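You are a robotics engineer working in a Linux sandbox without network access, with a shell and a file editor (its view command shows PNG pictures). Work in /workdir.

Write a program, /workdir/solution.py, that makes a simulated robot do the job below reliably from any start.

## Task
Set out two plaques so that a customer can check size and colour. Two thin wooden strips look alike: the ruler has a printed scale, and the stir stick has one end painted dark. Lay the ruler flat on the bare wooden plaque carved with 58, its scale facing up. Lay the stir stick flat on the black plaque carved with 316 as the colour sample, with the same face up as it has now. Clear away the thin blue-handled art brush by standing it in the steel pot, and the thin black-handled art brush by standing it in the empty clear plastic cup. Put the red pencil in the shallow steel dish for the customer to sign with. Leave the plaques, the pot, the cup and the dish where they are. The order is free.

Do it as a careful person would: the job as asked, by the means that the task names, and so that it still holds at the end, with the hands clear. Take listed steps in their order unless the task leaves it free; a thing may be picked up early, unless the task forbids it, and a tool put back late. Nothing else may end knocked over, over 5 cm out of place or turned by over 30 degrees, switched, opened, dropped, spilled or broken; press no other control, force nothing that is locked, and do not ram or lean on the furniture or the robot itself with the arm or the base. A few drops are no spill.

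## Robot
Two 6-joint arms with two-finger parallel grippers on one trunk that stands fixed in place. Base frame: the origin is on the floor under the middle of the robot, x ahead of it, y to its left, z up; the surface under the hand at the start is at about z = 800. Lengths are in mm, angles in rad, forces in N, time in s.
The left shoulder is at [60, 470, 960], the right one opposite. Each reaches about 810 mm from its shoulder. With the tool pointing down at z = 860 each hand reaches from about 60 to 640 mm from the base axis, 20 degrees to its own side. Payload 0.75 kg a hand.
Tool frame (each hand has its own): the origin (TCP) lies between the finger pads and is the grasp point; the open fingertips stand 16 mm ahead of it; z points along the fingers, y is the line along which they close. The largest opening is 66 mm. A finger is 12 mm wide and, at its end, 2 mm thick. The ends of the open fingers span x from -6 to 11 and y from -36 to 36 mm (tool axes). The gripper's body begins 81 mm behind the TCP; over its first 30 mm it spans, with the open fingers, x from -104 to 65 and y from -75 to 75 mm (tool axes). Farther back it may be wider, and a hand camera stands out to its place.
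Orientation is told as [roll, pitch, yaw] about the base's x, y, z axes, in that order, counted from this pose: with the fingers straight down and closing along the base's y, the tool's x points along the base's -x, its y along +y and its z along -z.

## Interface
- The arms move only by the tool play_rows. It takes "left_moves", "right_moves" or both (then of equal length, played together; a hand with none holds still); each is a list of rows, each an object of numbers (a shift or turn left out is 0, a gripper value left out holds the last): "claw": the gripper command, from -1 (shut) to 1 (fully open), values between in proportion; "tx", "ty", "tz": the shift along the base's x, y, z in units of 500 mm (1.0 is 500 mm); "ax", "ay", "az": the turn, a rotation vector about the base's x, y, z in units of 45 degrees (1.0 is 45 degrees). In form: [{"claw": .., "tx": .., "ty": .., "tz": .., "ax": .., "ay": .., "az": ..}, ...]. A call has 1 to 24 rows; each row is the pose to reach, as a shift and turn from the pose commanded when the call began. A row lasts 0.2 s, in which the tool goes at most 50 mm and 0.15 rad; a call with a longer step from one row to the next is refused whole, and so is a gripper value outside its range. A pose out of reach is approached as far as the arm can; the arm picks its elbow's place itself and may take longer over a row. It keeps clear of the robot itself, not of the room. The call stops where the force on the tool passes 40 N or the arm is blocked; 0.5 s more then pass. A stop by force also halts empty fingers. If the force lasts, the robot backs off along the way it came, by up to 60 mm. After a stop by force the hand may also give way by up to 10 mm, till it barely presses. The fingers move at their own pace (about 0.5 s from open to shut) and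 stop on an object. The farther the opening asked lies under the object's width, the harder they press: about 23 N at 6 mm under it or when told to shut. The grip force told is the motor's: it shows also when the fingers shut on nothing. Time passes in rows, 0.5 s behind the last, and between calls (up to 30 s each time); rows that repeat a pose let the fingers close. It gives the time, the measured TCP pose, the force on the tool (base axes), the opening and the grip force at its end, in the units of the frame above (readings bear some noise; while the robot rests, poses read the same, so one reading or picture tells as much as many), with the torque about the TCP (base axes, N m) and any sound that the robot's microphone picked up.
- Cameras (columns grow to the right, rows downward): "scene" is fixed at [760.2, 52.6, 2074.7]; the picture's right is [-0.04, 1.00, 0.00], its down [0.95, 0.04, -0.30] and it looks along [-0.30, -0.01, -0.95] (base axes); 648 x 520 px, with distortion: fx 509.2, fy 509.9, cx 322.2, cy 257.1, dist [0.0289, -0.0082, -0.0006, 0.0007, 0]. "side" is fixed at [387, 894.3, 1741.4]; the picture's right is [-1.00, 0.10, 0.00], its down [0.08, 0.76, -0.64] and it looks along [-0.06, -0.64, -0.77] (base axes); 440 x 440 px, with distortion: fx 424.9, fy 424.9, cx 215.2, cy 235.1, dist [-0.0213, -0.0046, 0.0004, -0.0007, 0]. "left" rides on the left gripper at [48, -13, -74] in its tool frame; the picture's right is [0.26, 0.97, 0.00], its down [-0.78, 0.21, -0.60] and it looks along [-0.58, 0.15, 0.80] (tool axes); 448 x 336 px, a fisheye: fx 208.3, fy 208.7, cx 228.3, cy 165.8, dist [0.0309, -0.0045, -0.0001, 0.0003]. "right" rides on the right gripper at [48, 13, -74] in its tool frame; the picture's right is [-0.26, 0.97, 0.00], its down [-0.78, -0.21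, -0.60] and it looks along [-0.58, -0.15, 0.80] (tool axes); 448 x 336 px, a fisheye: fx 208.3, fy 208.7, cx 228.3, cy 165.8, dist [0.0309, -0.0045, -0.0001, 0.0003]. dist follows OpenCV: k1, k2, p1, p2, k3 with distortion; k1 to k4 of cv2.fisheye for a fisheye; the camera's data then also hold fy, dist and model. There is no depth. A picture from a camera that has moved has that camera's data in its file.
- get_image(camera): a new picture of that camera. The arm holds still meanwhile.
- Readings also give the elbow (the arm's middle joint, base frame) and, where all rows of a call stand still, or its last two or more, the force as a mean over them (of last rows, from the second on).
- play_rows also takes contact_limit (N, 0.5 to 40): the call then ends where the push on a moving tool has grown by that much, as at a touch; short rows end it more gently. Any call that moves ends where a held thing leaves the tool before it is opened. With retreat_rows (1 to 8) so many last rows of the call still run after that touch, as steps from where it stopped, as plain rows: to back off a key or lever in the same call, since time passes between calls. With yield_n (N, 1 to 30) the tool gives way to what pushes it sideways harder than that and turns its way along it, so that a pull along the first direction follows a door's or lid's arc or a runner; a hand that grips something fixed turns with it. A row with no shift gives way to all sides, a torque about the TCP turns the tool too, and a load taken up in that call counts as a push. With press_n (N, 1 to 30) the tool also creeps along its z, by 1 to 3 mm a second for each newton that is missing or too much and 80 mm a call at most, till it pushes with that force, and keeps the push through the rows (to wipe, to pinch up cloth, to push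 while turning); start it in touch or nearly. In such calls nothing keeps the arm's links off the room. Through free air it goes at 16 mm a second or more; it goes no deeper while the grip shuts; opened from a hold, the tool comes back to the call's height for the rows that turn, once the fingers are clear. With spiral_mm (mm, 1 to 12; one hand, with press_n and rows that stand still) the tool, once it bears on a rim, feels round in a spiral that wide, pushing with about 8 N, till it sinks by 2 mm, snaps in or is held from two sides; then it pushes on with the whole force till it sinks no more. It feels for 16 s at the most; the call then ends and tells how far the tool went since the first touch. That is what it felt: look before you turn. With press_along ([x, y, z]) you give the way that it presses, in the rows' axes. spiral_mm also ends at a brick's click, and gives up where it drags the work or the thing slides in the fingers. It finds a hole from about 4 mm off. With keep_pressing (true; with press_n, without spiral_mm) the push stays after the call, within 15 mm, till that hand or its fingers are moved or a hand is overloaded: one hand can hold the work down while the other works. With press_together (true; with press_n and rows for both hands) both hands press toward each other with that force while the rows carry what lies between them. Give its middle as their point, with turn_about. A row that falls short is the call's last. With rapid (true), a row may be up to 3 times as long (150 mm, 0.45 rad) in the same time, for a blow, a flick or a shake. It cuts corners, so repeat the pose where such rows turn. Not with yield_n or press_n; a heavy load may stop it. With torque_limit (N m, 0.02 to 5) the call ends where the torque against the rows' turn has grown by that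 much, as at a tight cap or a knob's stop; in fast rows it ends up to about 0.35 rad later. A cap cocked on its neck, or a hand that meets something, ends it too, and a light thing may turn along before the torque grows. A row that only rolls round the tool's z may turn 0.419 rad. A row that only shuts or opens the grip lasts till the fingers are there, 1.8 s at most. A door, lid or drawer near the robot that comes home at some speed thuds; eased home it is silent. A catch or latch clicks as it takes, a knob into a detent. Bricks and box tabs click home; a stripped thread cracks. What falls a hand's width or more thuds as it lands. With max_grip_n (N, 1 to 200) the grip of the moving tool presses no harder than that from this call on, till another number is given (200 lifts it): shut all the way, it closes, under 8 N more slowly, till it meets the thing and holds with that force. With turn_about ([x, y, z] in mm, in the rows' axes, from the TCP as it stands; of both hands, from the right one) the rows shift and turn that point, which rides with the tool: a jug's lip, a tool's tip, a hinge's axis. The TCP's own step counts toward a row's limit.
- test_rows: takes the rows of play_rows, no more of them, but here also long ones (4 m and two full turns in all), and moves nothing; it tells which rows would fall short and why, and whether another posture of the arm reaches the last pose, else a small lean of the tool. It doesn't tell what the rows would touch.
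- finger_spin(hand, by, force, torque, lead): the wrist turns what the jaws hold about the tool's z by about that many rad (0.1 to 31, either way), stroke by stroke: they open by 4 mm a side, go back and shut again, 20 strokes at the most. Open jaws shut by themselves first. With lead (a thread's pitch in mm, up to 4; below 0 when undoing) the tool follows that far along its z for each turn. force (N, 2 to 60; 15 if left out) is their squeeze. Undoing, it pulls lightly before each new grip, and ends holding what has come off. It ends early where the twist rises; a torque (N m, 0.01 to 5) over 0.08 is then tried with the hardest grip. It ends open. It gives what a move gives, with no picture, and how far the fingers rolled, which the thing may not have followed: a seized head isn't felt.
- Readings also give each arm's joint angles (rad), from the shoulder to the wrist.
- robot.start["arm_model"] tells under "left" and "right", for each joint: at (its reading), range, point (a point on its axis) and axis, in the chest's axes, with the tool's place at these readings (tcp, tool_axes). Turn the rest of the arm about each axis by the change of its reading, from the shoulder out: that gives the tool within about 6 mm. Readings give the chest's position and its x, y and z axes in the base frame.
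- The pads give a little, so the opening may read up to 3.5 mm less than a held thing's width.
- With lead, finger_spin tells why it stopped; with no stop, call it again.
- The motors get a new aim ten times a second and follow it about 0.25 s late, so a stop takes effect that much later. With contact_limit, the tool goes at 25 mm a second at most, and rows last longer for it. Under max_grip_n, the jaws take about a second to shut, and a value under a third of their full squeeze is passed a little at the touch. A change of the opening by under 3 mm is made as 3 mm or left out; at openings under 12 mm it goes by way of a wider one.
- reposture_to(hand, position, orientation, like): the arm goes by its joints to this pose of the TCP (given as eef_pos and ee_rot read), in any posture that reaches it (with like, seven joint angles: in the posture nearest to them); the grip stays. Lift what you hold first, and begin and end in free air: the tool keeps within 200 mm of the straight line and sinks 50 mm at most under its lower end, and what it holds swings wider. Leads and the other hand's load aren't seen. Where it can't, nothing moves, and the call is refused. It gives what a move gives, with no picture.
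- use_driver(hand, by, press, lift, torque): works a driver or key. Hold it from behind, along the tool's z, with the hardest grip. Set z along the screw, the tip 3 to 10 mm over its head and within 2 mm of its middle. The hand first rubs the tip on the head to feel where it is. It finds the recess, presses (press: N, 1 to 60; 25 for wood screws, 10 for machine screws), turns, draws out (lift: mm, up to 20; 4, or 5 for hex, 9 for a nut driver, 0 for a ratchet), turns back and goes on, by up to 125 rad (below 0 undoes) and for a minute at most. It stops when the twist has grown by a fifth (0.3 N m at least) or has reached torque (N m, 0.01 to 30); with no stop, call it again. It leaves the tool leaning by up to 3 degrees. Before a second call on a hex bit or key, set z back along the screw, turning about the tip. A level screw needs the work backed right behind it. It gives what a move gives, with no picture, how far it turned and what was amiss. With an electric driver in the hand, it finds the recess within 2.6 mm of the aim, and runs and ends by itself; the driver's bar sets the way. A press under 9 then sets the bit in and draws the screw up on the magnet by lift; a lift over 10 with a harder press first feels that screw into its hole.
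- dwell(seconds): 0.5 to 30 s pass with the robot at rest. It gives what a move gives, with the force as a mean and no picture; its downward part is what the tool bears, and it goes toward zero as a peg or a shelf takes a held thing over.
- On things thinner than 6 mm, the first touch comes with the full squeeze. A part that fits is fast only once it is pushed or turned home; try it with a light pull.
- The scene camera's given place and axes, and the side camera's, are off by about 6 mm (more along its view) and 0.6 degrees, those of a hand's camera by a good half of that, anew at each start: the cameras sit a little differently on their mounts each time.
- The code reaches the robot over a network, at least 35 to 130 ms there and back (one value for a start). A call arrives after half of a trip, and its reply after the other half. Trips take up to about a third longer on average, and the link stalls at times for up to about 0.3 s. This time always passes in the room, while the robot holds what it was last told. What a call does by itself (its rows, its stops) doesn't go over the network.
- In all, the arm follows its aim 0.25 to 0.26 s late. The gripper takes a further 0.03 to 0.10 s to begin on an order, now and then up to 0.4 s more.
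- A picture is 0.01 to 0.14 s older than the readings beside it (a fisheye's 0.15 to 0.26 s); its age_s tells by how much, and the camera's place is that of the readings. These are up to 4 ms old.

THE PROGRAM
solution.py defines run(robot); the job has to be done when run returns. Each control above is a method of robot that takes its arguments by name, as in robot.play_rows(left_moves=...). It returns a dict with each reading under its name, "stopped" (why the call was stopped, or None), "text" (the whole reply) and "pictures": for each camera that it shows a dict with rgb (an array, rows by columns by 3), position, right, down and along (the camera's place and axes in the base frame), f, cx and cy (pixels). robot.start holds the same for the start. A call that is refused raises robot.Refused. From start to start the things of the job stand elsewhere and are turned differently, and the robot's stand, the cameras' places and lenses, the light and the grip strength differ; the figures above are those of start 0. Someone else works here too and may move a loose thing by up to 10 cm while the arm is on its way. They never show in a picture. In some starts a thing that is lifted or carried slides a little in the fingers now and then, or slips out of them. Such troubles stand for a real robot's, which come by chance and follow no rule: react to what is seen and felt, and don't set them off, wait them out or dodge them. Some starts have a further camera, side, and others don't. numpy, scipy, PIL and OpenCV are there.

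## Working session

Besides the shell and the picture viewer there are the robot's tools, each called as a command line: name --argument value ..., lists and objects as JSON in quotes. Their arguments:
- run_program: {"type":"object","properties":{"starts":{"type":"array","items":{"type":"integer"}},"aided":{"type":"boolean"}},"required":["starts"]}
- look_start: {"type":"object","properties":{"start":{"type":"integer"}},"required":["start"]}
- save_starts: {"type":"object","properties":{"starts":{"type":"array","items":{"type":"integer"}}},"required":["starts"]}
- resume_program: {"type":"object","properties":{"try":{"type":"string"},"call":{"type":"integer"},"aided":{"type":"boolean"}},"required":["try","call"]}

Start 0 reads:
clock: 0.0
left_eef_pos: [276.7, 87.3, 1090.5]
left_ee_rot: [0.01, 0.006, -0.001]
left_force: [1.0, -1.4, 0.9]
left_ft_torque: [0.02, 0.03, -0.01]
left_opening: 65.9
left_grip_force: 0.0
left_joint angles: [1.056, 0.314, 0.0, 1.045, 0.0, 1.796, 1.054]
left_elbow: [133.8, 339.9, 1227.2]
right_eef_pos: [311.3, -169.3, 1132.5]
right_ee_rot: [-0.009, 0.005, 0.002]
right_force: [0.0, 0.3, 0.7]
right_ft_torque: [-0.03, 0.01, -0.02]
right_opening: 65.9
right_grip_force: 0.0
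right_joint angles: [0.874, 0.161, 0.0, 1.122, 0.0, 1.871, 0.873]
right_elbow: [128.0, -388.0, 1247.0]
chest position: [0.1, 0.0, 960.0]
chest axes: [[1.0, -0.0002, 0.0], [0.0002, 1.0, 0.0], [0.0, 0.0, 1.0]]
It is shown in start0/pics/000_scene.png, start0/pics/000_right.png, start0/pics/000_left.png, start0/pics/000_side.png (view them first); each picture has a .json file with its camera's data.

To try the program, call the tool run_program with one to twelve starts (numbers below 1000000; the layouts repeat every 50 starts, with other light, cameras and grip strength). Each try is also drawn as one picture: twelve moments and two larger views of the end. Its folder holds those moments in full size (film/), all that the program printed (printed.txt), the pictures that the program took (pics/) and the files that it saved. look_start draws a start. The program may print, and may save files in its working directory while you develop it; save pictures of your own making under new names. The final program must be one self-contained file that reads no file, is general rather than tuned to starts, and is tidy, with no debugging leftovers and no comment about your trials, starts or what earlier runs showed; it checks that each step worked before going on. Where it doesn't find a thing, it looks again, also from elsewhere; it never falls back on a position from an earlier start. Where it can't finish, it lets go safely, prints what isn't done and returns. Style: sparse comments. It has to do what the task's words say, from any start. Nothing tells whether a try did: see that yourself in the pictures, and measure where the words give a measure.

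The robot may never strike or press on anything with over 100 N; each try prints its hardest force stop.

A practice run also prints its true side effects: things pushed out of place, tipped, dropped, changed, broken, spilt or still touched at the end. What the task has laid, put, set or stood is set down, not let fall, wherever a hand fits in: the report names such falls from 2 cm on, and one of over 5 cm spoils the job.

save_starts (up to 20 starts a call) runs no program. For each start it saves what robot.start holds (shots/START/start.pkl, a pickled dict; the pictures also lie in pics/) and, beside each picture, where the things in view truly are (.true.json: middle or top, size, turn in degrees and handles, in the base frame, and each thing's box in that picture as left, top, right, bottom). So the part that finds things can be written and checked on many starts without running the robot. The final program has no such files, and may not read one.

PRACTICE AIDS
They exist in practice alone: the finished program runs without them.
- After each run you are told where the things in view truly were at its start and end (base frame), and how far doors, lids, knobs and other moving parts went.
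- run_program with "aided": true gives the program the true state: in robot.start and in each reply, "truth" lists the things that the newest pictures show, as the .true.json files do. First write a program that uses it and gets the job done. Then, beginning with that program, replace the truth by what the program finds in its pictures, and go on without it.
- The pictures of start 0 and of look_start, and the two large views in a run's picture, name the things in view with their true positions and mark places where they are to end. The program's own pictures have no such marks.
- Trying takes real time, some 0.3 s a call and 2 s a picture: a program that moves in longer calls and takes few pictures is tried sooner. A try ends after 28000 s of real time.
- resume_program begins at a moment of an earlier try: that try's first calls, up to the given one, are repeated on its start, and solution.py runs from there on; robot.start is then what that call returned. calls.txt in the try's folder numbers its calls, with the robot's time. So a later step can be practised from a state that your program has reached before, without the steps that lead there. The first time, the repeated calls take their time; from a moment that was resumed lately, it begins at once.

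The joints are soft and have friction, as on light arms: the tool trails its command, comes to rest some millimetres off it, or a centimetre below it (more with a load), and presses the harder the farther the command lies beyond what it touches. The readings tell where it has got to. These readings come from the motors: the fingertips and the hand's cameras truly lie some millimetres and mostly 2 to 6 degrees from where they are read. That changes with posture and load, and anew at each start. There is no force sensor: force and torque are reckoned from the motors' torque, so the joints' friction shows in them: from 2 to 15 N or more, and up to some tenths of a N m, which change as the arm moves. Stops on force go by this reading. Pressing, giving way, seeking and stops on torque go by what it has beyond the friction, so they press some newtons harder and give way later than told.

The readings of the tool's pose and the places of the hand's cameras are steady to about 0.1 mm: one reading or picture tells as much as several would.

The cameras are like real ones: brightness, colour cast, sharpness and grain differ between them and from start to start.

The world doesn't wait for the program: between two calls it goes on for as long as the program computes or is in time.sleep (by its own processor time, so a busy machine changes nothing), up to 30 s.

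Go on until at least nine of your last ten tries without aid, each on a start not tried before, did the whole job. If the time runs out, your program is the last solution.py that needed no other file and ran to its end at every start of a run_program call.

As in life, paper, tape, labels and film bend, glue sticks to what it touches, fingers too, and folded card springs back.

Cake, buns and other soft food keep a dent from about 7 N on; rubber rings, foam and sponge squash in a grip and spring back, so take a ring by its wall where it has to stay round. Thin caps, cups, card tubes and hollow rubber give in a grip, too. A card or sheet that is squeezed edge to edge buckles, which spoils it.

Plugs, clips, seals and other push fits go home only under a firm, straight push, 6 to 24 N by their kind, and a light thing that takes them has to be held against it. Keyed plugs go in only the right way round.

```bash
cd /workdir; ls -laR . | head -50; cat start0/pics/*.json; nproc; python3 -V; pip list 2>/dev/null
```

```text
.:
total 16
drwxr-xr-x  4 agent agent 4096 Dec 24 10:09 .
drwxr-xr-x 22 root  root  4096 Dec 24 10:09 ..
drwxr-xr-x  2 agent agent 4096 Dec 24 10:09 pics
drwxr-xr-x  3 agent agent 4096 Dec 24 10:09 start0

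./pics:
total 8
drwxr-xr-x 2 agent agent 4096 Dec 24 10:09 .
drwxr-xr-x 4 agent agent 4096 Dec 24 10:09 ..

./start0:
total 12
drwxr-xr-x 3 agent agent 4096 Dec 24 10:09 .
drwxr-xr-x 4 agent agent 4096 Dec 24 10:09 ..
drwxr-xr-x 2 agent agent 4096 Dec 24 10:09 pics

./start0/pics:
total 1208
drwxr-xr-x 2 agent agent   4096 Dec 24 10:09 .
drwxr-xr-x 3 agent agent   4096 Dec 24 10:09 ..
-rw-r--r-- 1 agent agent    272 Jan  1  1970 000_left.json
-rw-r--r-- 1 agent agent 255813 Jan  1  1970 000_left.png
-rw-r--r-- 1 agent agent    276 Jan  1  1970 000_right.json
-rw-r--r-- 1 agent agent 228837 Jan  1  1970 000_right.png
-rw-r--r-- 1 agent agent    272 Jan  1  1970 000_scene.json
-rw-r--r-- 1 agent agent 459090 Jan  1  1970 000_scene.png
-rw-r--r-- 1 agent agent    275 Jan  1  1970 000_side.json
-rw-r--r-- 1 agent agent 261620 Jan  1  1970 000_side.png
{"position": [228.0, 73.8, 1164.2], "right": [-0.2551, 0.9668, 0.0113], "down": [0.7784, 0.1985, 0.5955], "along": [0.5736, 0.1607, -0.8032], "f": 208.3, "cx": 228.3, "cy": 165.8, "fy": 208.7, "dist": [0.0309, -0.0045, -0.0001, 0.0003], "model": "fisheye", "age_s": 0.162}{"position": [262.9, -156.0, 1207.6], "right": [0.2536, 0.9673, -0.0109], "down": [0.7793, -0.1976, 0.5947], "along": [0.5731, -0.1594, -0.8038], "f": 208.3, "cx": 228.3, "cy": 165.8, "fy": 208.7, "dist": [0.0309, -0.0045, -0.0001, 0.0003], "model": "fisheye", "age_s": 0.211}{"position": [760.2, 52.6, 2074.7], "right": [-0.0389, 0.9992, 0.0], "down": [0.9543, 0.0372, -0.2966], "along": [-0.2964, -0.0115, -0.955], "f": 509.2, "cx": 322.2, "cy": 257.1, "fy": 509.9, "dist": [0.0289, -0.0082, -0.0006, 0.0007, 0], "model": "radial", "age_s": 0.11}{"position": [387.0, 894.3, 1741.4], "right": [-0.9951, 0.0987, 0.0], "down": [0.0756, 0.763, -0.6419], "along": [-0.0633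, -0.6388, -0.7668], "f": 424.9, "cx": 215.2, "cy": 235.1, "fy": 424.9, "dist": [-0.0213, -0.0046, 0.0004, -0.0007, 0], "model": "radial", "age_s": 0.115}2
Python 3.13.15
```

View /workdir/start0/pics/000_scene.png

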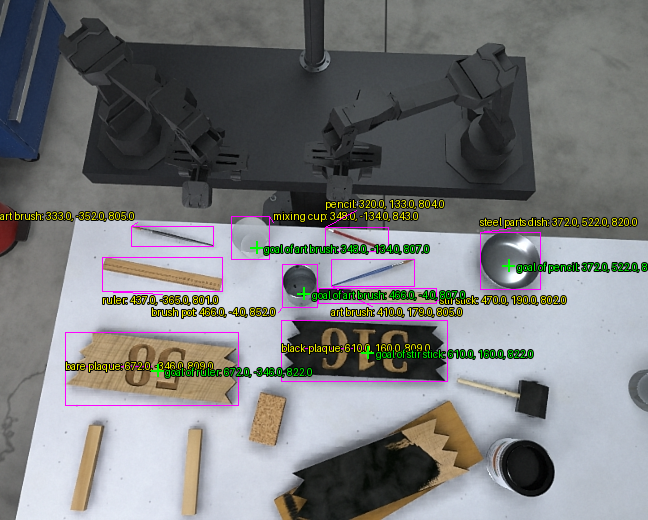

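View /workdir/start0/pics/000_right.png

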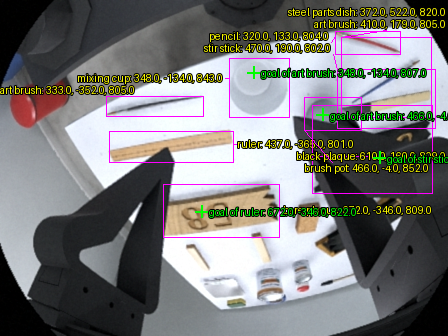

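View /workdir/start0/pics/000_left.png

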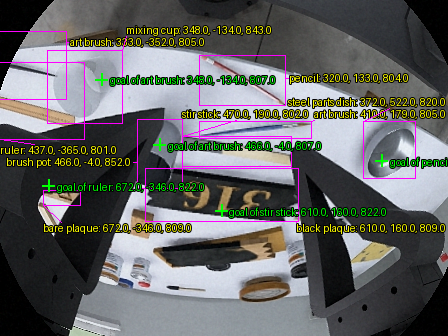

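View /workdir/start0/pics/000_side.png

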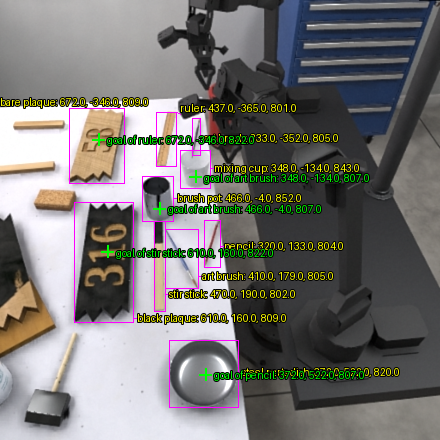

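save_starts --starts '[0,1,2,3,4,5,6,7,8,9,10,11,12,13,14,15,16,17,18,19]'

```text
shots/0: start.pkl, pics/000_scene.true.json, pics/000_right.true.json, pics/000_left.true.json, pics/000_side.true.json
shots/1: start.pkl, pics/000_scene.true.json, pics/000_right.true.json, pics/000_left.true.json, pics/000_side.true.json
shots/2: start.pkl, pics/000_scene.true.json, pics/000_right.true.json, pics/000_left.true.json, pics/000_side.true.json
shots/3: start.pkl, pics/000_scene.true.json, pics/000_right.true.json, pics/000_left.true.json, pics/000_side.true.json
shots/4: start.pkl, pics/000_scene.true.json, pics/000_right.true.json, pics/000_left.true.json, pics/000_side.true.json
shots/5: start.pkl, pics/000_scene.true.json, pics/000_right.true.json, pics/000_left.true.json, pics/000_side.true.json
shots/6: start.pkl, pics/000_scene.true.json, pics/000_right.true.json, pics/000_left.true.json, pics/000_side.true.json
shots/7: start.pkl, pics/000_scene.true.json, pics/000_right.true.json, pics/000_left.true.json, pics/000_side.true.json
shots/8: start.pkl, pics/000_scene.true.json, pics/000_right.true.json, pics/000_left.true.json, pics/000_side.true.json
shots/9: start.pkl, pics/000_scene.true.json, pics/000_right.true.json, pics/000_left.true.json, pics/000_side.true.json
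shots/10: start.pkl, pics/000_scene.true.json, pics/000_right.true.json, pics/000_left.true.json, pics/000_side.true.json
shots/11: start.pkl, pics/000_scene.true.json, pics/000_right.true.json, pics/000_left.true.json, pics/000_side.true.json
shots/12: start.pkl, pics/000_scene.true.json, pics/000_right.true.json, pics/000_left.true.json, pics/000_side.true.json
shots/13: start.pkl, pics/000_scene.true.json, pics/000_right.true.json, pics/000_left.true.json, pics/000_side.true.json
shots/14: start.pkl, pics/000_scene.true.json, pics/000_right.true.json, pics/000_left.true.json, pics/000_side.true.json
shots/15: start.pkl, pics/000_scene.true.json, pics/000_right.true.json, pics/000_left.true.json, pics/000_side.true.json
shots/16: start.pkl, pics/000_scene.true.json, pics/000_right.true.json, pics/000_left.true.json, pics/000_side.true.json
shots/17: start.pkl, pics/000_scene.true.json, pics/000_right.true.json, pics/000_left.true.json, pics/000_side.true.json
shots/18: start.pkl, pics/000_scene.true.json, pics/000_right.true.json, pics/000_left.true.json, pics/000_side.true.json
shots/19: start.pkl, pics/000_scene.true.json, pics/000_right.true.json, pics/000_left.true.json, pics/000_side.true.json
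```

```bash
cd /workdir; ls shots/0 shots/0/pics; cat shots/0/pics/000_scene.true.json; echo; python3 -c "
import pickle
d=pickle.load(open('shots/0/start.pkl','rb'))
for k,v in d.items():
    if k=='pictures':
        for c,p in v.items(): print(c,{a:(b if a!='rgb' else (b.shape,b.dtype)) for a,b in p.items()})
    else: print(k,repr(v))
"; python3 -c "
import numpy,scipy,cv2,PIL;print(numpy.__version__,scipy.__version__,cv2.__version__,PIL.__version__)"; python3 -c "import torch" ; python3 -c "import sklearn"; python3 -c "import matplotlib"; free -g; which gcc g++ cc
```

```text
shots/0:
pics
start.pkl

shots/0/pics:
000_left.json
000_left.png
000_left.true.json
000_right.json
000_right.png
000_right.true.json
000_scene.json
000_scene.png
000_scene.true.json
000_side.json
000_side.png
000_side.true.json
{"time_s": 0.0, "things": [{"name": "ruler", "centre": [437.0, -365.0, 801.0], "size": [312.0, 34.0, 3.0], "yaw": -98.0, "tilt": 0, "foot_top_z": [800.0, 803.0], "box": [102, 257, 222, 291]}, {"name": "bare plaque", "centre": [672.0, -346.0, 809.0], "size": [399.0, 130.0, 19.0], "yaw": -94.0, "tilt": 0, "foot_top_z": [800.0, 819.0], "box": [65, 332, 238, 405]}, {"name": "stir stick", "centre": [470.0, 190.0, 802.0], "size": [300.0, 27.0, 4.0], "yaw": -90.0, "tilt": 0, "foot_top_z": [800.0, 804.0], "box": [318, 288, 436, 303]}, {"name": "black plaque", "centre": [610.0, 160.0, 809.0], "size": [399.0, 130.0, 19.0], "yaw": -90.0, "tilt": 0, "foot_top_z": [800.0, 819.0], "box": [281, 320, 447, 381]}, {"name": "art brush", "centre": [410.0, 179.0, 805.0], "size": [225.0, 9.0, 10.0], "yaw": 110.0, "tilt": 0, "foot_top_z": [800.0, 810.0], "box": [331, 259, 414, 286]}, {"name": "brush pot", "centre": [466.0, -4.0, 852.0], "size": [80.0, 80.0, 105.0], "yaw": 87.0, "tilt": 0, "foot_top_z":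 [800.0, 905.0], "box": [282, 264, 317, 307]}, {"name": "art brush", "centre": [333.0, -352.0, 805.0], "size": [225.0, 9.0, 10.0], "yaw": -101.0, "tilt": 0, "foot_top_z": [800.0, 810.0], "box": [131, 226, 213, 246]}, {"name": "mixing cup", "centre": [348.0, -134.0, 843.0], "size": [94.0, 92.0, 85.0], "yaw": -67.0, "tilt": 0, "foot_top_z": [800.0, 885.0], "box": [231, 216, 269, 259]}, {"name": "pencil", "centre": [320.0, 133.0, 804.0], "size": [172.0, 8.0, 8.0], "yaw": 72.0, "tilt": 0, "foot_top_z": [800.0, 808.0], "box": [325, 227, 388, 251]}, {"name": "steel parts dish", "centre": [372.0, 522.0, 820.0], "size": [150.0, 146.0, 41.0], "yaw": 50.0, "tilt": 0, "foot_top_z": [800.0, 841.0], "box": [480, 232, 540, 289]}]}
stopped None
text 'clock: 0.0\nleft_eef_pos: [276.7, 87.3, 1090.5]\nleft_ee_rot: [0.01, 0.006, -0.001]\nleft_force: [1.0, -1.4, 0.9]\nleft_ft_torque: [0.02, 0.03, -0.01]\nleft_opening: 65.9\nleft_grip_force: 0.0\nleft_joint angles: [1.056, 0.314, 0.0, 1.045, 0.0, 1.796, 1.054]\nleft_elbow: [133.8, 339.9, 1227.2]\nright_eef_pos: [311.3, -169.3, 1132.5]\nright_ee_rot: [-0.009, 0.005, 0.002]\nright_force: [0.0, 0.3, 0.7]\nright_ft_torque: [-0.03, 0.01, -0.02]\nright_opening: 65.9\nright_grip_force: 0.0\nright_joint angles: [0.874, 0.161, 0.0, 1.122, 0.0, 1.871, 0.873]\nright_elbow: [128.0, -388.0, 1247.0]\nchest position: [0.1, 0.0, 960.0]\nchest axes: [[1.0, -0.0002, 0.0], [0.0002, 1.0, 0.0], [0.0, 0.0, 1.0]]'
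clock 0.0
left_eef_pos [276.7, 87.3, 1090.5]
left_ee_rot [0.01, 0.006, -0.001]
left_force [1.0, -1.4, 0.9]
left_ft_torque [0.02, 0.03, -0.01]
left_opening 65.9
left_grip_force 0.0
left_joint angles [1.056, 0.314, 0.0, 1.045, 0.0, 1.796, 1.054]
left_elbow [133.8, 339.9, 1227.2]
right_eef_pos [311.3, -169.3, 1132.5]
right_ee_rot [-0.009, 0.005, 0.002]
right_force [0.0, 0.3, 0.7]
right_ft_torque [-0.03, 0.01, -0.02]
right_opening 65.9
right_grip_force 0.0
right_joint angles [0.874, 0.161, 0.0, 1.122, 0.0, 1.871, 0.873]
right_elbow [128.0, -388.0, 1247.0]
chest position [0.1, 0.0, 960.0]
chest axes [[1.0, -0.0002, 0.0], [0.0002, 1.0, 0.0], [0.0, 0.0, 1.0]]
scene {'position': array([ 760.2,   52.6, 2074.7]), 'right': array([-0.0389,  0.9992,  0.    ]), 'down': array([ 0.9543,  0.0372, -0.2966]), 'along': array([-0.2964, -0.0115, -0.955 ]), 'f': 509.2, 'cx': 322.2, 'cy': 257.1, 'fy': 509.9, 'dist': array([ 0.0289, -0.0082, -0.0006,  0.0007,  0.    ]), 'model': 'radial', 'age_s': 0.11, 'rgb': ((520, 648, 3), dtype('uint8'))}
right {'position': array([ 262.9, -156. , 1207.6]), 'right': array([ 0.2536,  0.9673, -0.0109]), 'down': array([ 0.7793, -0.1976,  0.5947]), 'along': array([ 0.5731, -0.1594, -0.8038]), 'f': 208.3, 'cx': 228.3, 'cy': 165.8, 'fy': 208.7, 'dist': array([ 0.0309, -0.0045, -0.0001,  0.0003]), 'model': 'fisheye', 'age_s': 0.211, 'rgb': ((336, 448, 3), dtype('uint8'))}
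left {'position': array([ 228. ,   73.8, 1164.2]), 'right': array([-0.2551,  0.9668,  0.0113]), 'down': array([0.7784, 0.1985, 0.5955]), 'along': array([ 0.5736,  0.1607, -0.8032]), 'f': 208.3, 'cx': 228.3, 'cy': 165.8, 'fy': 208.7, 'dist': array([ 0.0309, -0.0045, -0.0001,  0.0003]), 'model': 'fisheye', 'age_s': 0.162, 'rgb': ((336, 448, 3), dtype('uint8'))}
side {'position': array([ 387. ,  894.3, 1741.4]), 'right': array([-0.9951,  0.0987,  0.    ]), 'down': array([ 0.0756,  0.763 , -0.6419]), 'along': array([-0.0633, -0.6388, -0.7668]), 'f': 424.9, 'cx': 215.2, 'cy': 235.1, 'fy': 424.9, 'dist': array([-0.0213, -0.0046,  0.0004, -0.0007,  0.    ]), 'model': 'radial', 'age_s': 0.115, 'rgb': ((440, 440, 3), dtype('uint8'))}
arm_model {'left': {'at': [1.05558, 0.31329, 0.0, 1.0451, -0.00017, 1.79594, 1.05366], 'range': [[-3.05433, 3.05433], [-1.81514, 1.22173], [0.0, 0.0], [0.03491, 3.10669], [-3.05433, 3.05433], [-1.8326, 2.19911], [-3.05433, 3.05433]], 'point': [[60.0, 470.0, -48.0], [60.0, 470.0, 0.0], [60.0, 470.0, 0.0], [133.5, 340.2, 267.0], [229.8, 170.1, 309.2], [278.0, 85.1, 330.3], [277.3, 86.2, 225.6]], 'axis': [[0.0, 0.0, -1.0], [0.8702, 0.4928, 0.0], [0.0, 0.0, 0.0], [0.8702, 0.4928, 0.0], [-0.4817, 0.8506, -0.2108], [0.8701, 0.4928, 0.0001], [0.0062, -0.0112, 0.9999]], 'slides': [False, False, False, False, False, False, False], 'tcp': [276.8, 87.3, 130.6], 'tool_axes': [[-1.0, 0.0011, 0.0054], [0.0011, 0.9999, 0.0112], [-0.0054, 0.0112, -0.9999]]}, 'right': {'at': [0.87476, 0.1597, 0.0, 1.12155, -0.00052, 1.87169, 0.87197], 'range': [[-3.05433, 3.05433], [-1.81514, 1.22173], [0.0, 0.0], [0.03491, 3.10669], [-3.05433, 3.05433], [-1.8326, 2.19911], [-3.05433, 3.05433]], 'point': [[60.0, -470.0, -48.1], [60.0, -470.0, 0.0], [60.0, -470.0, 0.0], [128.3, -388.3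, 286.7], [251.2, -241.2, 343.8], [312.6, -167.6, 372.4], [311.9, -168.6, 267.6]], 'axis': [[0.0, 0.0, 1.0], [-0.7674, 0.6412, 0.0], [0.0, 0.0, 0.0], [-0.7674, 0.6412, 0.0], [0.6145, 0.7355, 0.2855], [-0.7673, 0.6413, -0.0006], [-0.0068, -0.0091, -0.9999]], 'slides': [False, False, False, False, False, False, False], 'tcp': [311.3, -169.4, 172.6], 'tool_axes': [[-1.0, -0.0019, 0.0061], [-0.0019, 1.0, -0.0091], [-0.006, -0.0091, -0.9999]]}}
2.3.5 1.16.1 4.12.0 12.3.0
               total        used        free      shared  buff/cache   available
Mem:               3           0           3           0           0           3
Swap:              0           0           0Traceback (most recent call last):
  File "<string>", line 1, in <module>
    import torch
ModuleNotFoundError: No module named 'torch'
Traceback (most recent call last):
  File "<string>", line 1, in <module>
    import sklearn
ModuleNotFoundError: No module named 'sklearn'
Traceback (most recent call last):
  File "<string>", line 1, in <module>
    import matplotlib
ModuleNotFoundError: No module named 'matplotlib'
which: no gcc in (/usr/local/sbin:/usr/local/bin:/usr/sbin:/usr/bin:/sbin:/bin)
which: no g++ in (/usr/local/sbin:/usr/local/bin:/usr/sbin:/usr/bin:/sbin:/bin)
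which: no cc in (/usr/local/sbin:/usr/local/bin:/usr/sbin:/usr/bin:/sbin:/bin)
```

save_starts --starts '[20,21,22,23,24,25,26,27,28,29,30,31,32,33,34,35,36,37,38,39]'

```text
shots/20: start.pkl, pics/000_scene.true.json, pics/000_right.true.json, pics/000_left.true.json, pics/000_side.true.json
shots/21: start.pkl, pics/000_scene.true.json, pics/000_right.true.json, pics/000_left.true.json, pics/000_side.true.json
shots/22: start.pkl, pics/000_scene.true.json, pics/000_right.true.json, pics/000_left.true.json, pics/000_side.true.json
shots/23: start.pkl, pics/000_scene.true.json, pics/000_right.true.json, pics/000_left.true.json, pics/000_side.true.json
shots/24: start.pkl, pics/000_scene.true.json, pics/000_right.true.json, pics/000_left.true.json, pics/000_side.true.json
shots/25: start.pkl, pics/000_scene.true.json, pics/000_right.true.json, pics/000_left.true.json, pics/000_side.true.json
shots/26: start.pkl, pics/000_scene.true.json, pics/000_right.true.json, pics/000_left.true.json, pics/000_side.true.json
shots/27: start.pkl, pics/000_scene.true.json, pics/000_right.true.json, pics/000_left.true.json, pics/000_side.true.json
shots/28: start.pkl, pics/000_scene.true.json, pics/000_right.true.json, pics/000_left.true.json, pics/000_side.true.json
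shots/29: start.pkl, pics/000_scene.true.json, pics/000_right.true.json, pics/000_left.true.json, pics/000_side.true.json
shots/30: start.pkl, pics/000_scene.true.json, pics/000_right.true.json, pics/000_left.true.json, pics/000_side.true.json
shots/31: start.pkl, pics/000_scene.true.json, pics/000_right.true.json, pics/000_left.true.json, pics/000_side.true.json
shots/32: start.pkl, pics/000_scene.true.json, pics/000_right.true.json, pics/000_left.true.json, pics/000_side.true.json
shots/33: start.pkl, pics/000_scene.true.json, pics/000_right.true.json, pics/000_left.true.json, pics/000_side.true.json
shots/34: start.pkl, pics/000_scene.true.json, pics/000_right.true.json, pics/000_left.true.json, pics/000_side.true.json
shots/35: start.pkl, pics/000_scene.true.json, pics/000_right.true.json, pics/000_left.true.json, pics/000_side.true.json
shots/36: start.pkl, pics/000_scene.true.json, pics/000_right.true.json, pics/000_left.true.json, pics/000_side.true.json
shots/37: start.pkl, pics/000_scene.true.json, pics/000_right.true.json, pics/000_left.true.json, pics/000_side.true.json
shots/38: start.pkl, pics/000_scene.true.json, pics/000_right.true.json, pics/000_left.true.json, pics/000_side.true.json
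shots/39: start.pkl, pics/000_scene.true.json, pics/000_right.true.json, pics/000_left.true.json, pics/000_side.true.json
```

```bash
cd /workdir; mkdir -p dev view; cat > dev/mont.py <<'E'
import pickle,sys,numpy as np,cv2
def load(s): return pickle.load(open(f'/workdir/shots/{s}/start.pkl','rb'))
if __name__=='__main__':
    for k in range(0,40,6):
        ims=[]
        for s in range(k,k+6):
            if s>=40: ims.append(np.zeros_like(ims[0])); continue
            im=load(s)['pictures']['scene']['rgb'].copy()
            cv2.putText(im,str(s),(10,30),0,1,(255,255,0),2)
            ims.append(cv2.resize(im,(648,520)))
        m=np.vstack([np.hstack(ims[:3]),np.hstack(ims[3:])])
        cv2.imwrite(f'/workdir/view/m{k}.png',m[...,::-1])
    for s in range(40):
        d=load(s); print(s,{c:(p['rgb'].shape,p['position'].round(),round(p['f'])) for c,p in d['pictures'].items() if c in('scene','side')},d['left_eef_pos'],d['right_eef_pos'],d['chest position'])
E
python3 dev/mont.py
```

```text
0 {'scene': ((520, 648, 3), array([ 760.,   53., 2075.]), 509), 'side': ((440, 440, 3), array([ 387.,  894., 1741.]), 425)} [276.7, 87.3, 1090.5] [311.3, -169.3, 1132.5] [0.1, 0.0, 960.0]
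1 {'scene': ((520, 648, 3), array([ 626.,  107., 2141.]), 479), 'side': ((440, 440, 3), array([ 703., -797., 1722.]), 339)} [258.1, 134.0, 1136.5] [273.6, -95.6, 1090.6] [-0.1, 0.0, 960.1]
2 {'scene': ((520, 648, 3), array([ 678., -100., 2056.]), 477), 'side': ((440, 440, 3), array([1185., -267., 1736.]), 344)} [285.2, 55.3, 1090.1] [299.4, -188.7, 1092.2] [-0.1, -0.0, 960.2]
3 {'scene': ((520, 648, 3), array([ 479.,  -61., 2111.]), 373), 'side': ((440, 440, 3), array([1139., -436., 1640.]), 393)} [267.1, 113.9, 1090.6] [316.6, -160.1, 1091.3] [-0.2, 0.2, 960.0]
4 {'scene': ((520, 648, 3), array([ 824.,   35., 2066.]), 468), 'side': ((440, 440, 3), array([ 890., -996., 2023.]), 453)} [287.3, 41.4, 1090.0] [348.4, -232.2, 1091.9] [0.2, -0.1, 960.0]
5 {'scene': ((520, 648, 3), array([ 522., -115., 2133.]), 367), 'side': ((440, 440, 3), array([ 822., -776., 1770.]), 346)} [286.8, 47.1, 1089.8] [285.6, -209.8, 1131.0] [0.0, 0.0, 959.9]
6 {'scene': ((520, 648, 3), array([ 530., -324., 2033.]), 366), 'side': ((440, 440, 3), array([ 777.,  620., 1691.]), 431)} [396.6, 470.5, 1087.3] [365.6, -255.4, 1091.7] [-0.1, 0.0, 960.0]
7 {'scene': ((520, 648, 3), array([ 464.,  258., 2036.]), 467), 'side': ((440, 440, 3), array([ 794.,  770., 1571.]), 402)} [287.3, 41.3, 1090.2] [328.9, -258.6, 1117.2] [-0.2, -0.1, 960.0]
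8 {'scene': ((520, 648, 3), array([ 787., -137., 2021.]), 503), 'side': ((440, 440, 3), array([ 639., -765., 1775.]), 341)} [287.1, 41.5, 1089.0] [280.1, -217.5, 1154.9] [0.1, -0.1, 960.1]
9 {'scene': ((520, 648, 3), array([ 729.,  -46., 2080.]), 458), 'side': ((440, 440, 3), array([1394.,   44., 1603.]), 340)} [270.2, 106.1, 1091.5] [271.8, -102.1, 1091.3] [-0.0, -0.1, 960.2]
10 {'scene': ((520, 648, 3), array([ 551.,  292., 2054.]), 516), 'side': ((440, 440, 3), array([1134., -580., 1558.]), 444)} [264.8, 119.0, 1112.1] [271.3, -103.4, 1113.8] [0.1, 0.0, 960.0]
11 {'scene': ((520, 648, 3), array([ 656., -272., 2095.]), 406), 'side': ((440, 440, 3), array([1390.,  -62., 1631.]), 326)} [270.2, 105.6, 1091.4] [259.4, -130.1, 1091.3] [-0.1, -0.2, 959.8]
12 {'scene': ((520, 648, 3), array([ 499., -208., 2040.]), 388), 'side': ((440, 440, 3), array([ 644., -774., 1675.]), 354)} [269.5, 106.4, 1091.3] [261.1, -127.1, 1091.4] [0.0, -0.1, 960.1]
13 {'scene': ((520, 648, 3), array([ 975., -109., 2340.]), 665), 'side': ((440, 440, 3), array([ 996., -594., 1786.]), 368)} [286.8, 47.3, 1089.3] [365.0, -304.1, 1092.0] [-0.1, -0.1, 959.9]
14 {'scene': ((520, 648, 3), array([ 682.,  144., 2010.]), 503), 'side': ((440, 440, 3), array([ 525., -846., 1623.]), 366)} [264.4, 119.5, 1091.2] [277.0, -86.7, 1090.7] [0.0, -0.1, 960.1]
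15 {'scene': ((520, 648, 3), array([ 279., -178., 2093.]), 427), 'side': ((440, 440, 3), array([1061.,   67., 1854.]), 330)} [284.4, 58.1, 1090.4] [334.4, -251.9, 1092.2] [-0.1, 0.1, 960.0]
16 {'scene': ((520, 648, 3), array([ 556.,  136., 2060.]), 468), 'side': ((440, 440, 3), array([ 892.,  647., 1651.]), 345)} [276.8, 85.8, 1090.8] [315.6, -160.6, 1091.1] [-0.0, 0.0, 960.1]
17 {'scene': ((520, 648, 3), array([ 521.,  286., 2055.]), 399), 'side': ((440, 440, 3), array([1302.,   47., 1632.]), 316)} [274.6, 94.7, 1090.4] [263.4, -121.4, 1091.2] [-0.2, -0.0, 959.9]
18 {'scene': ((520, 648, 3), array([ 771., -103., 2068.]), 537), 'side': ((440, 440, 3), array([1231., -500., 1605.]), 406)} [279.9, 77.0, 1090.4] [277.4, -220.0, 1146.7] [0.0, 0.1, 959.9]
19 {'scene': ((520, 648, 3), array([ 369.,  383., 2013.]), 421), 'side': ((440, 440, 3), array([1105., -164., 1786.]), 358)} [280.0, 76.9, 1090.5] [264.7, -119.1, 1092.1] [0.2, 0.0, 959.9]
20 {'scene': ((520, 648, 3), array([ 652.,  244., 2028.]), 497), 'side': ((440, 440, 3), array([1240., -155., 1662.]), 319)} [276.0, 89.7, 1091.2] [346.8, -234.3, 1092.1] [0.0, -0.1, 960.0]
21 {'scene': ((520, 648, 3), array([ 748., -199., 2062.]), 457), 'side': ((440, 440, 3), array([1347.,  203., 1528.]), 316)} [275.5, 92.1, 1116.2] [301.8, -186.0, 1134.1] [-0.2, 0.0, 960.0]
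22 {'scene': ((520, 648, 3), array([ 362.,   55., 2088.]), 412), 'side': ((440, 440, 3), array([ 900.,  661., 1633.]), 349)} [283.6, 61.7, 1090.4] [348.5, -231.5, 1091.5] [0.0, -0.0, 960.1]
23 {'scene': ((520, 648, 3), array([ 580.,   43., 2068.]), 494), 'side': ((440, 440, 3), array([1319.,  -63., 1518.]), 322)} [274.2, 95.3, 1090.7] [307.4, -177.8, 1127.5] [0.1, -0.1, 960.0]
24 {'scene': ((520, 648, 3), array([ 711.,  -70., 2051.]), 481), 'side': ((440, 440, 3), array([ 630.,  517., 1878.]), 399)} [289.5, 28.0, 1089.6] [313.0, -278.5, 1164.6] [-0.0, 0.0, 960.0]
25 {'scene': ((520, 648, 3), array([ 494.,  -66., 2035.]), 414), 'side': ((440, 440, 3), array([1204.,  332., 1516.]), 331)} [278.3, 84.1, 1090.2] [278.9, -218.5, 1131.4] [0.0, 0.0, 960.0]
26 {'scene': ((520, 648, 3), array([ 686.,  -66., 2093.]), 510), 'side': ((440, 440, 3), array([1108.,  690., 1544.]), 355)} [275.9, 90.9, 1125.7] [298.4, -190.6, 1092.0] [0.1, 0.0, 960.2]
27 {'scene': ((520, 648, 3), array([ 497.,   96., 2064.]), 482), 'side': ((440, 440, 3), array([1119.,  209., 1738.]), 329)} [264.2, 120.8, 1090.9] [258.1, -132.8, 1124.7] [0.0, 0.1, 960.1]
28 {'scene': ((520, 648, 3), array([ 822.,  236., 2070.]), 479), 'side': ((440, 440, 3), array([1262., -409., 1655.]), 379)} [317.0, 158.5, 1091.9] [268.3, -110.4, 1091.7] [-0.0, 0.1, 960.0]
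29 {'scene': ((520, 648, 3), array([ 498.,  -45., 2067.]), 472), 'side': ((440, 440, 3), array([ 628.,  902., 1513.]), 482)} [273.1, 97.5, 1090.8] [274.6, -93.8, 1090.4] [0.3, 0.0, 960.1]
30 {'scene': ((520, 648, 3), array([ 548.,  -75., 2060.]), 499), 'side': ((440, 440, 3), array([ 878.,  443., 1790.]), 327)} [287.9, 41.2, 1090.2] [345.8, -298.8, 1114.5] [0.1, 0.1, 960.2]
31 {'scene': ((520, 648, 3), array([ 750.,  -56., 1949.]), 498), 'side': ((440, 440, 3), array([1008., -613., 1605.]), 397)} [287.0, 46.1, 1090.3] [293.8, -198.8, 1142.7] [-0.1, 0.1, 959.8]
32 {'scene': ((520, 648, 3), array([ 702.,   37., 2061.]), 462), 'side': ((440, 440, 3), array([ 750.,  776., 1632.]), 412)} [286.1, 50.6, 1090.3] [308.4, -282.8, 1156.3] [0.1, 0.2, 960.1]
33 {'scene': ((520, 648, 3), array([ 656., -235., 2086.]), 423), 'side': ((440, 440, 3), array([ 862.,  474., 1889.]), 344)} [282.0, 69.1, 1090.4] [309.9, -171.4, 1091.4] [0.0, 0.0, 960.0]
34 {'scene': ((520, 648, 3), array([ 744.,   77., 2046.]), 475), 'side': ((440, 440, 3), array([ 755.,  663., 1792.]), 370)} [281.6, 71.3, 1090.4] [306.5, -176.7, 1124.9] [0.0, 0.0, 960.2]
35 {'scene': ((520, 648, 3), array([ 727.,  226., 2043.]), 464), 'side': ((440, 440, 3), array([1234., -190., 1738.]), 351)} [278.4, 81.8, 1090.6] [304.7, -180.0, 1092.1] [-0.0, 0.0, 960.0]
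36 {'scene': ((520, 648, 3), array([ 461.,   33., 2091.]), 467), 'side': ((440, 440, 3), array([ 837.,  780., 1587.]), 382)} [278.2, 84.0, 1090.4] [312.4, -167.2, 1122.8] [0.1, -0.0, 960.1]
37 {'scene': ((520, 648, 3), array([ 444., -228., 2067.]), 366), 'side': ((440, 440, 3), array([1036.,  494., 1765.]), 347)} [272.9, 99.6, 1118.2] [262.4, -123.4, 1113.0] [0.1, 0.0, 959.9]
38 {'scene': ((520, 648, 3), array([ 506.,  203., 2030.]), 482), 'side': ((440, 440, 3), array([1130., -132., 1761.]), 342)} [289.5, 23.5, 1090.0] [300.4, -188.7, 1136.1] [-0.0, 0.1, 960.2]
39 {'scene': ((520, 648, 3), array([ 410., -132., 2071.]), 349), 'side': ((440, 440, 3), array([1091.,  574., 1524.]), 335)} [282.2, 68.4, 1090.4] [334.7, -251.3, 1091.8] [0.1, 0.0, 960.0]
```

View /workdir/view/m0.png

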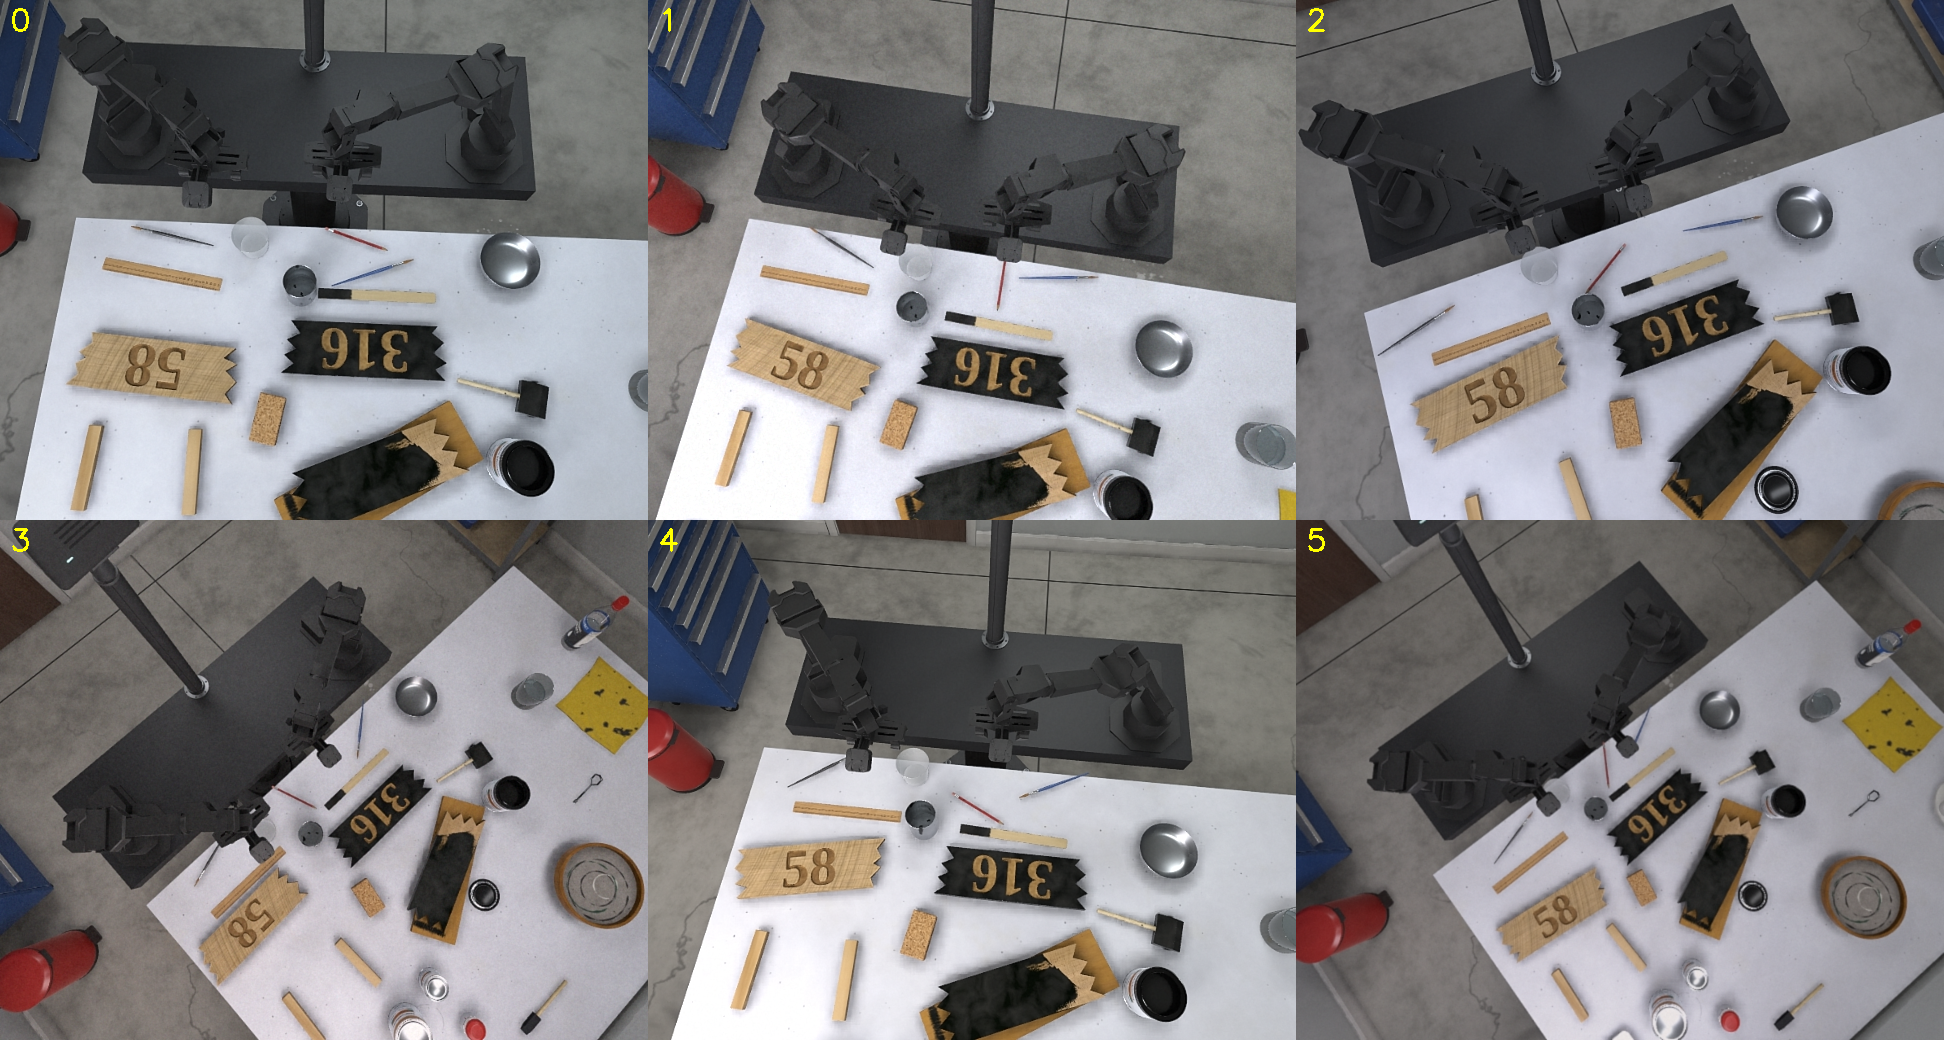

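View /workdir/view/m6.png

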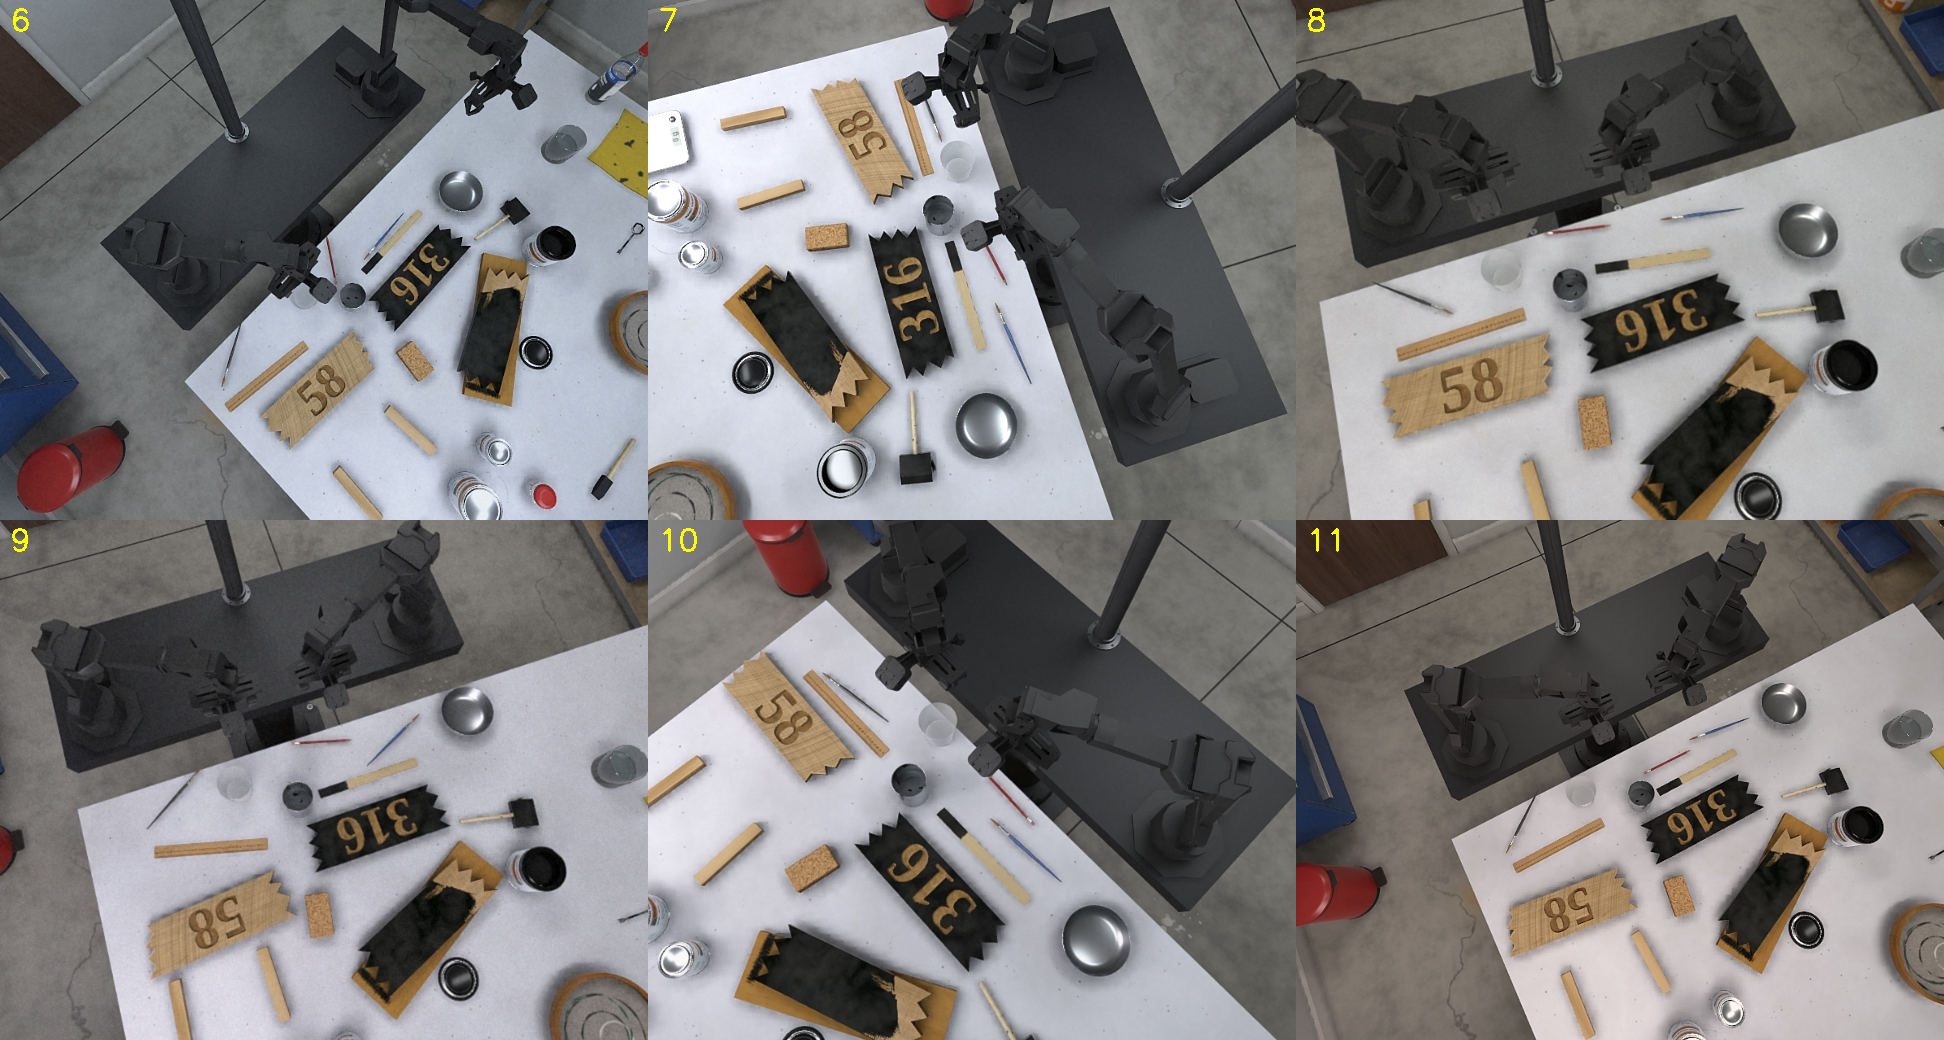

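```bash
cd /workdir; cat > dev/truth.py <<'E'
import json,pickle,numpy as np,glob
def load(s): return pickle.load(open(f'/workdir/shots/{s}/start.pkl','rb'))
def truth(s):
    out={}
    for f in glob.glob(f'/workdir/shots/{s}/pics/*.true.json'):
        for t in json.load(open(f))['things']:
            n=t['name']
            out[(n,tuple(t['centre']))]=t
    res={}
    br=sorted([t for (n,_),t in out.items() if n=='art brush'],key=lambda t:t['centre'][1])
    for (n,_),t in out.items():
        if n!='art brush': res[n]=t
    for t in br: res['black brush' if t['centre'][1]<0 else 'blue brush']=t
    return res
if __name__=='__main__':
    T={s:truth(s) for s in range(40)}
    names=sorted({n for t in T.values() for n in t})
    for n in names:
        a=np.array([t[n]['centre']+t[n]['size']+[t[n]['yaw'],t[n]['tilt']]+t[n]['foot_top_z'] for t in T.values() if n in t])
        print(n,len(a)); print('  min',a.min(0)); print('  max',a.max(0)); print('  yaw',sorted(a[:,6].astype(int).tolist()))
E
python3 dev/truth.py
```

```text
bare plaque 40
  min [ 514. -464.  809.  399.  130.   19.  -98.    0.  800.  819.]
  max [ 714. -300.  809.  399.  130.   19.  114.    0.  800.  819.]
  yaw [-98, -97, -96, -95, -94, -91, -90, -90, -90, -90, -90, -90, -90, -89, -88, -87, -86, -82, -78, 78, 80, 81, 83, 84, 85, 86, 87, 88, 88, 88, 90, 93, 93, 94, 95, 97, 100, 100, 101, 114]
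black brush 40
  min [ 271. -570.  805.  225.    9.   10. -120.    0.  800.  810.]
  max [ 406. -324.  805.  225.    9.   10.  132.    0.  800.  810.]
  yaw [-120, -119, -116, -114, -113, -101, -96, -90, -87, -81, -72, -67, -67, -63, -60, -52, -52, 50, 64, 66, 80, 86, 87, 88, 89, 93, 93, 98, 99, 105, 105, 106, 106, 109, 112, 118, 123, 125, 125, 132]
black plaque 40
  min [510.  37. 809. 399. 130.  19. -91.   0. 800. 819.]
  max [610. 160. 809. 399. 130.  19.  86.   0. 800. 819.]
  yaw [-91, -91, -91, -90, -90, -90, -90, -90, -90, -90, -90, -90, -90, -90, -90, -90, -90, -90, -90, -90, -90, -90, -90, -90, -90, -90, -90, -90, -90, -90, -90, -90, -90, -90, -90, -90, -90, -90, -86, 86]
blue brush 40
  min [ 222.   83.  805.  225.    9.   10. -153.    0.  800.  810.]
  max [436. 351. 805. 225.   9.  10. 136.   0. 800. 810.]
  yaw [-153, -101, -100, -99, -98, -97, -94, -93, -90, -87, -86, -84, -71, -71, -63, -61, -50, 0, 51, 53, 63, 67, 76, 80, 80, 82, 83, 88, 89, 94, 94, 95, 100, 100, 108, 110, 116, 117, 127, 136]
brush pot 40
  min [ 378. -212.  852.   80.   80.  105. -167.    0.  800.  905.]
  max [500.  -4. 852.  80.  80. 105. 178.   0. 800. 905.]
  yaw [-167, -166, -164, -117, -99, -93, -91, -90, -90, -90, -90, -90, -90, -90, -90, -90, -90, -90, -62, -21, -15, -7, -5, -1, -1, 0, 1, 13, 62, 79, 82, 82, 83, 87, 90, 117, 154, 168, 176, 178]
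mixing cup 40
  min [ 264. -291.  843.   94.   92.   85. -145.    0.  800.  885.]
  max [387. -94. 843.  94.  92.  85. 178.   0. 800. 885.]
  yaw [-145, -121, -108, -97, -90, -71, -67, -65, -59, -57, -46, -34, -9, -6, -5, 8, 13, 36, 64, 66, 92, 97, 98, 99, 104, 115, 115, 124, 126, 128, 129, 137, 141, 144, 161, 163, 169, 175, 176, 178]
pencil 40
  min [ 260. -133.  804.  172.    8.    8. -180.    0.  799.  808.]
  max [395. 170. 804. 172.   8.   8. 177.   9. 800. 808.]
  yaw [-180, -163, -151, -139, -139, -120, -111, -92, -91, -88, -87, -85, -78, -74, -69, -64, -63, -58, -52, -32, -1, 0, 20, 50, 52, 62, 63, 72, 75, 76, 79, 81, 83, 89, 95, 97, 99, 99, 144, 177]Traceback (most recent call last):
  File "/workdir/dev/truth.py", line 19, in <module>
    a=np.array([t[n]['centre']+t[n]['size']+[t[n]['yaw'],t[n]['tilt']]+t[n]['foot_top_z'] for t in T.values() if n in t])
                               ~~~~^^^^^^^^
KeyError: 'size'
```

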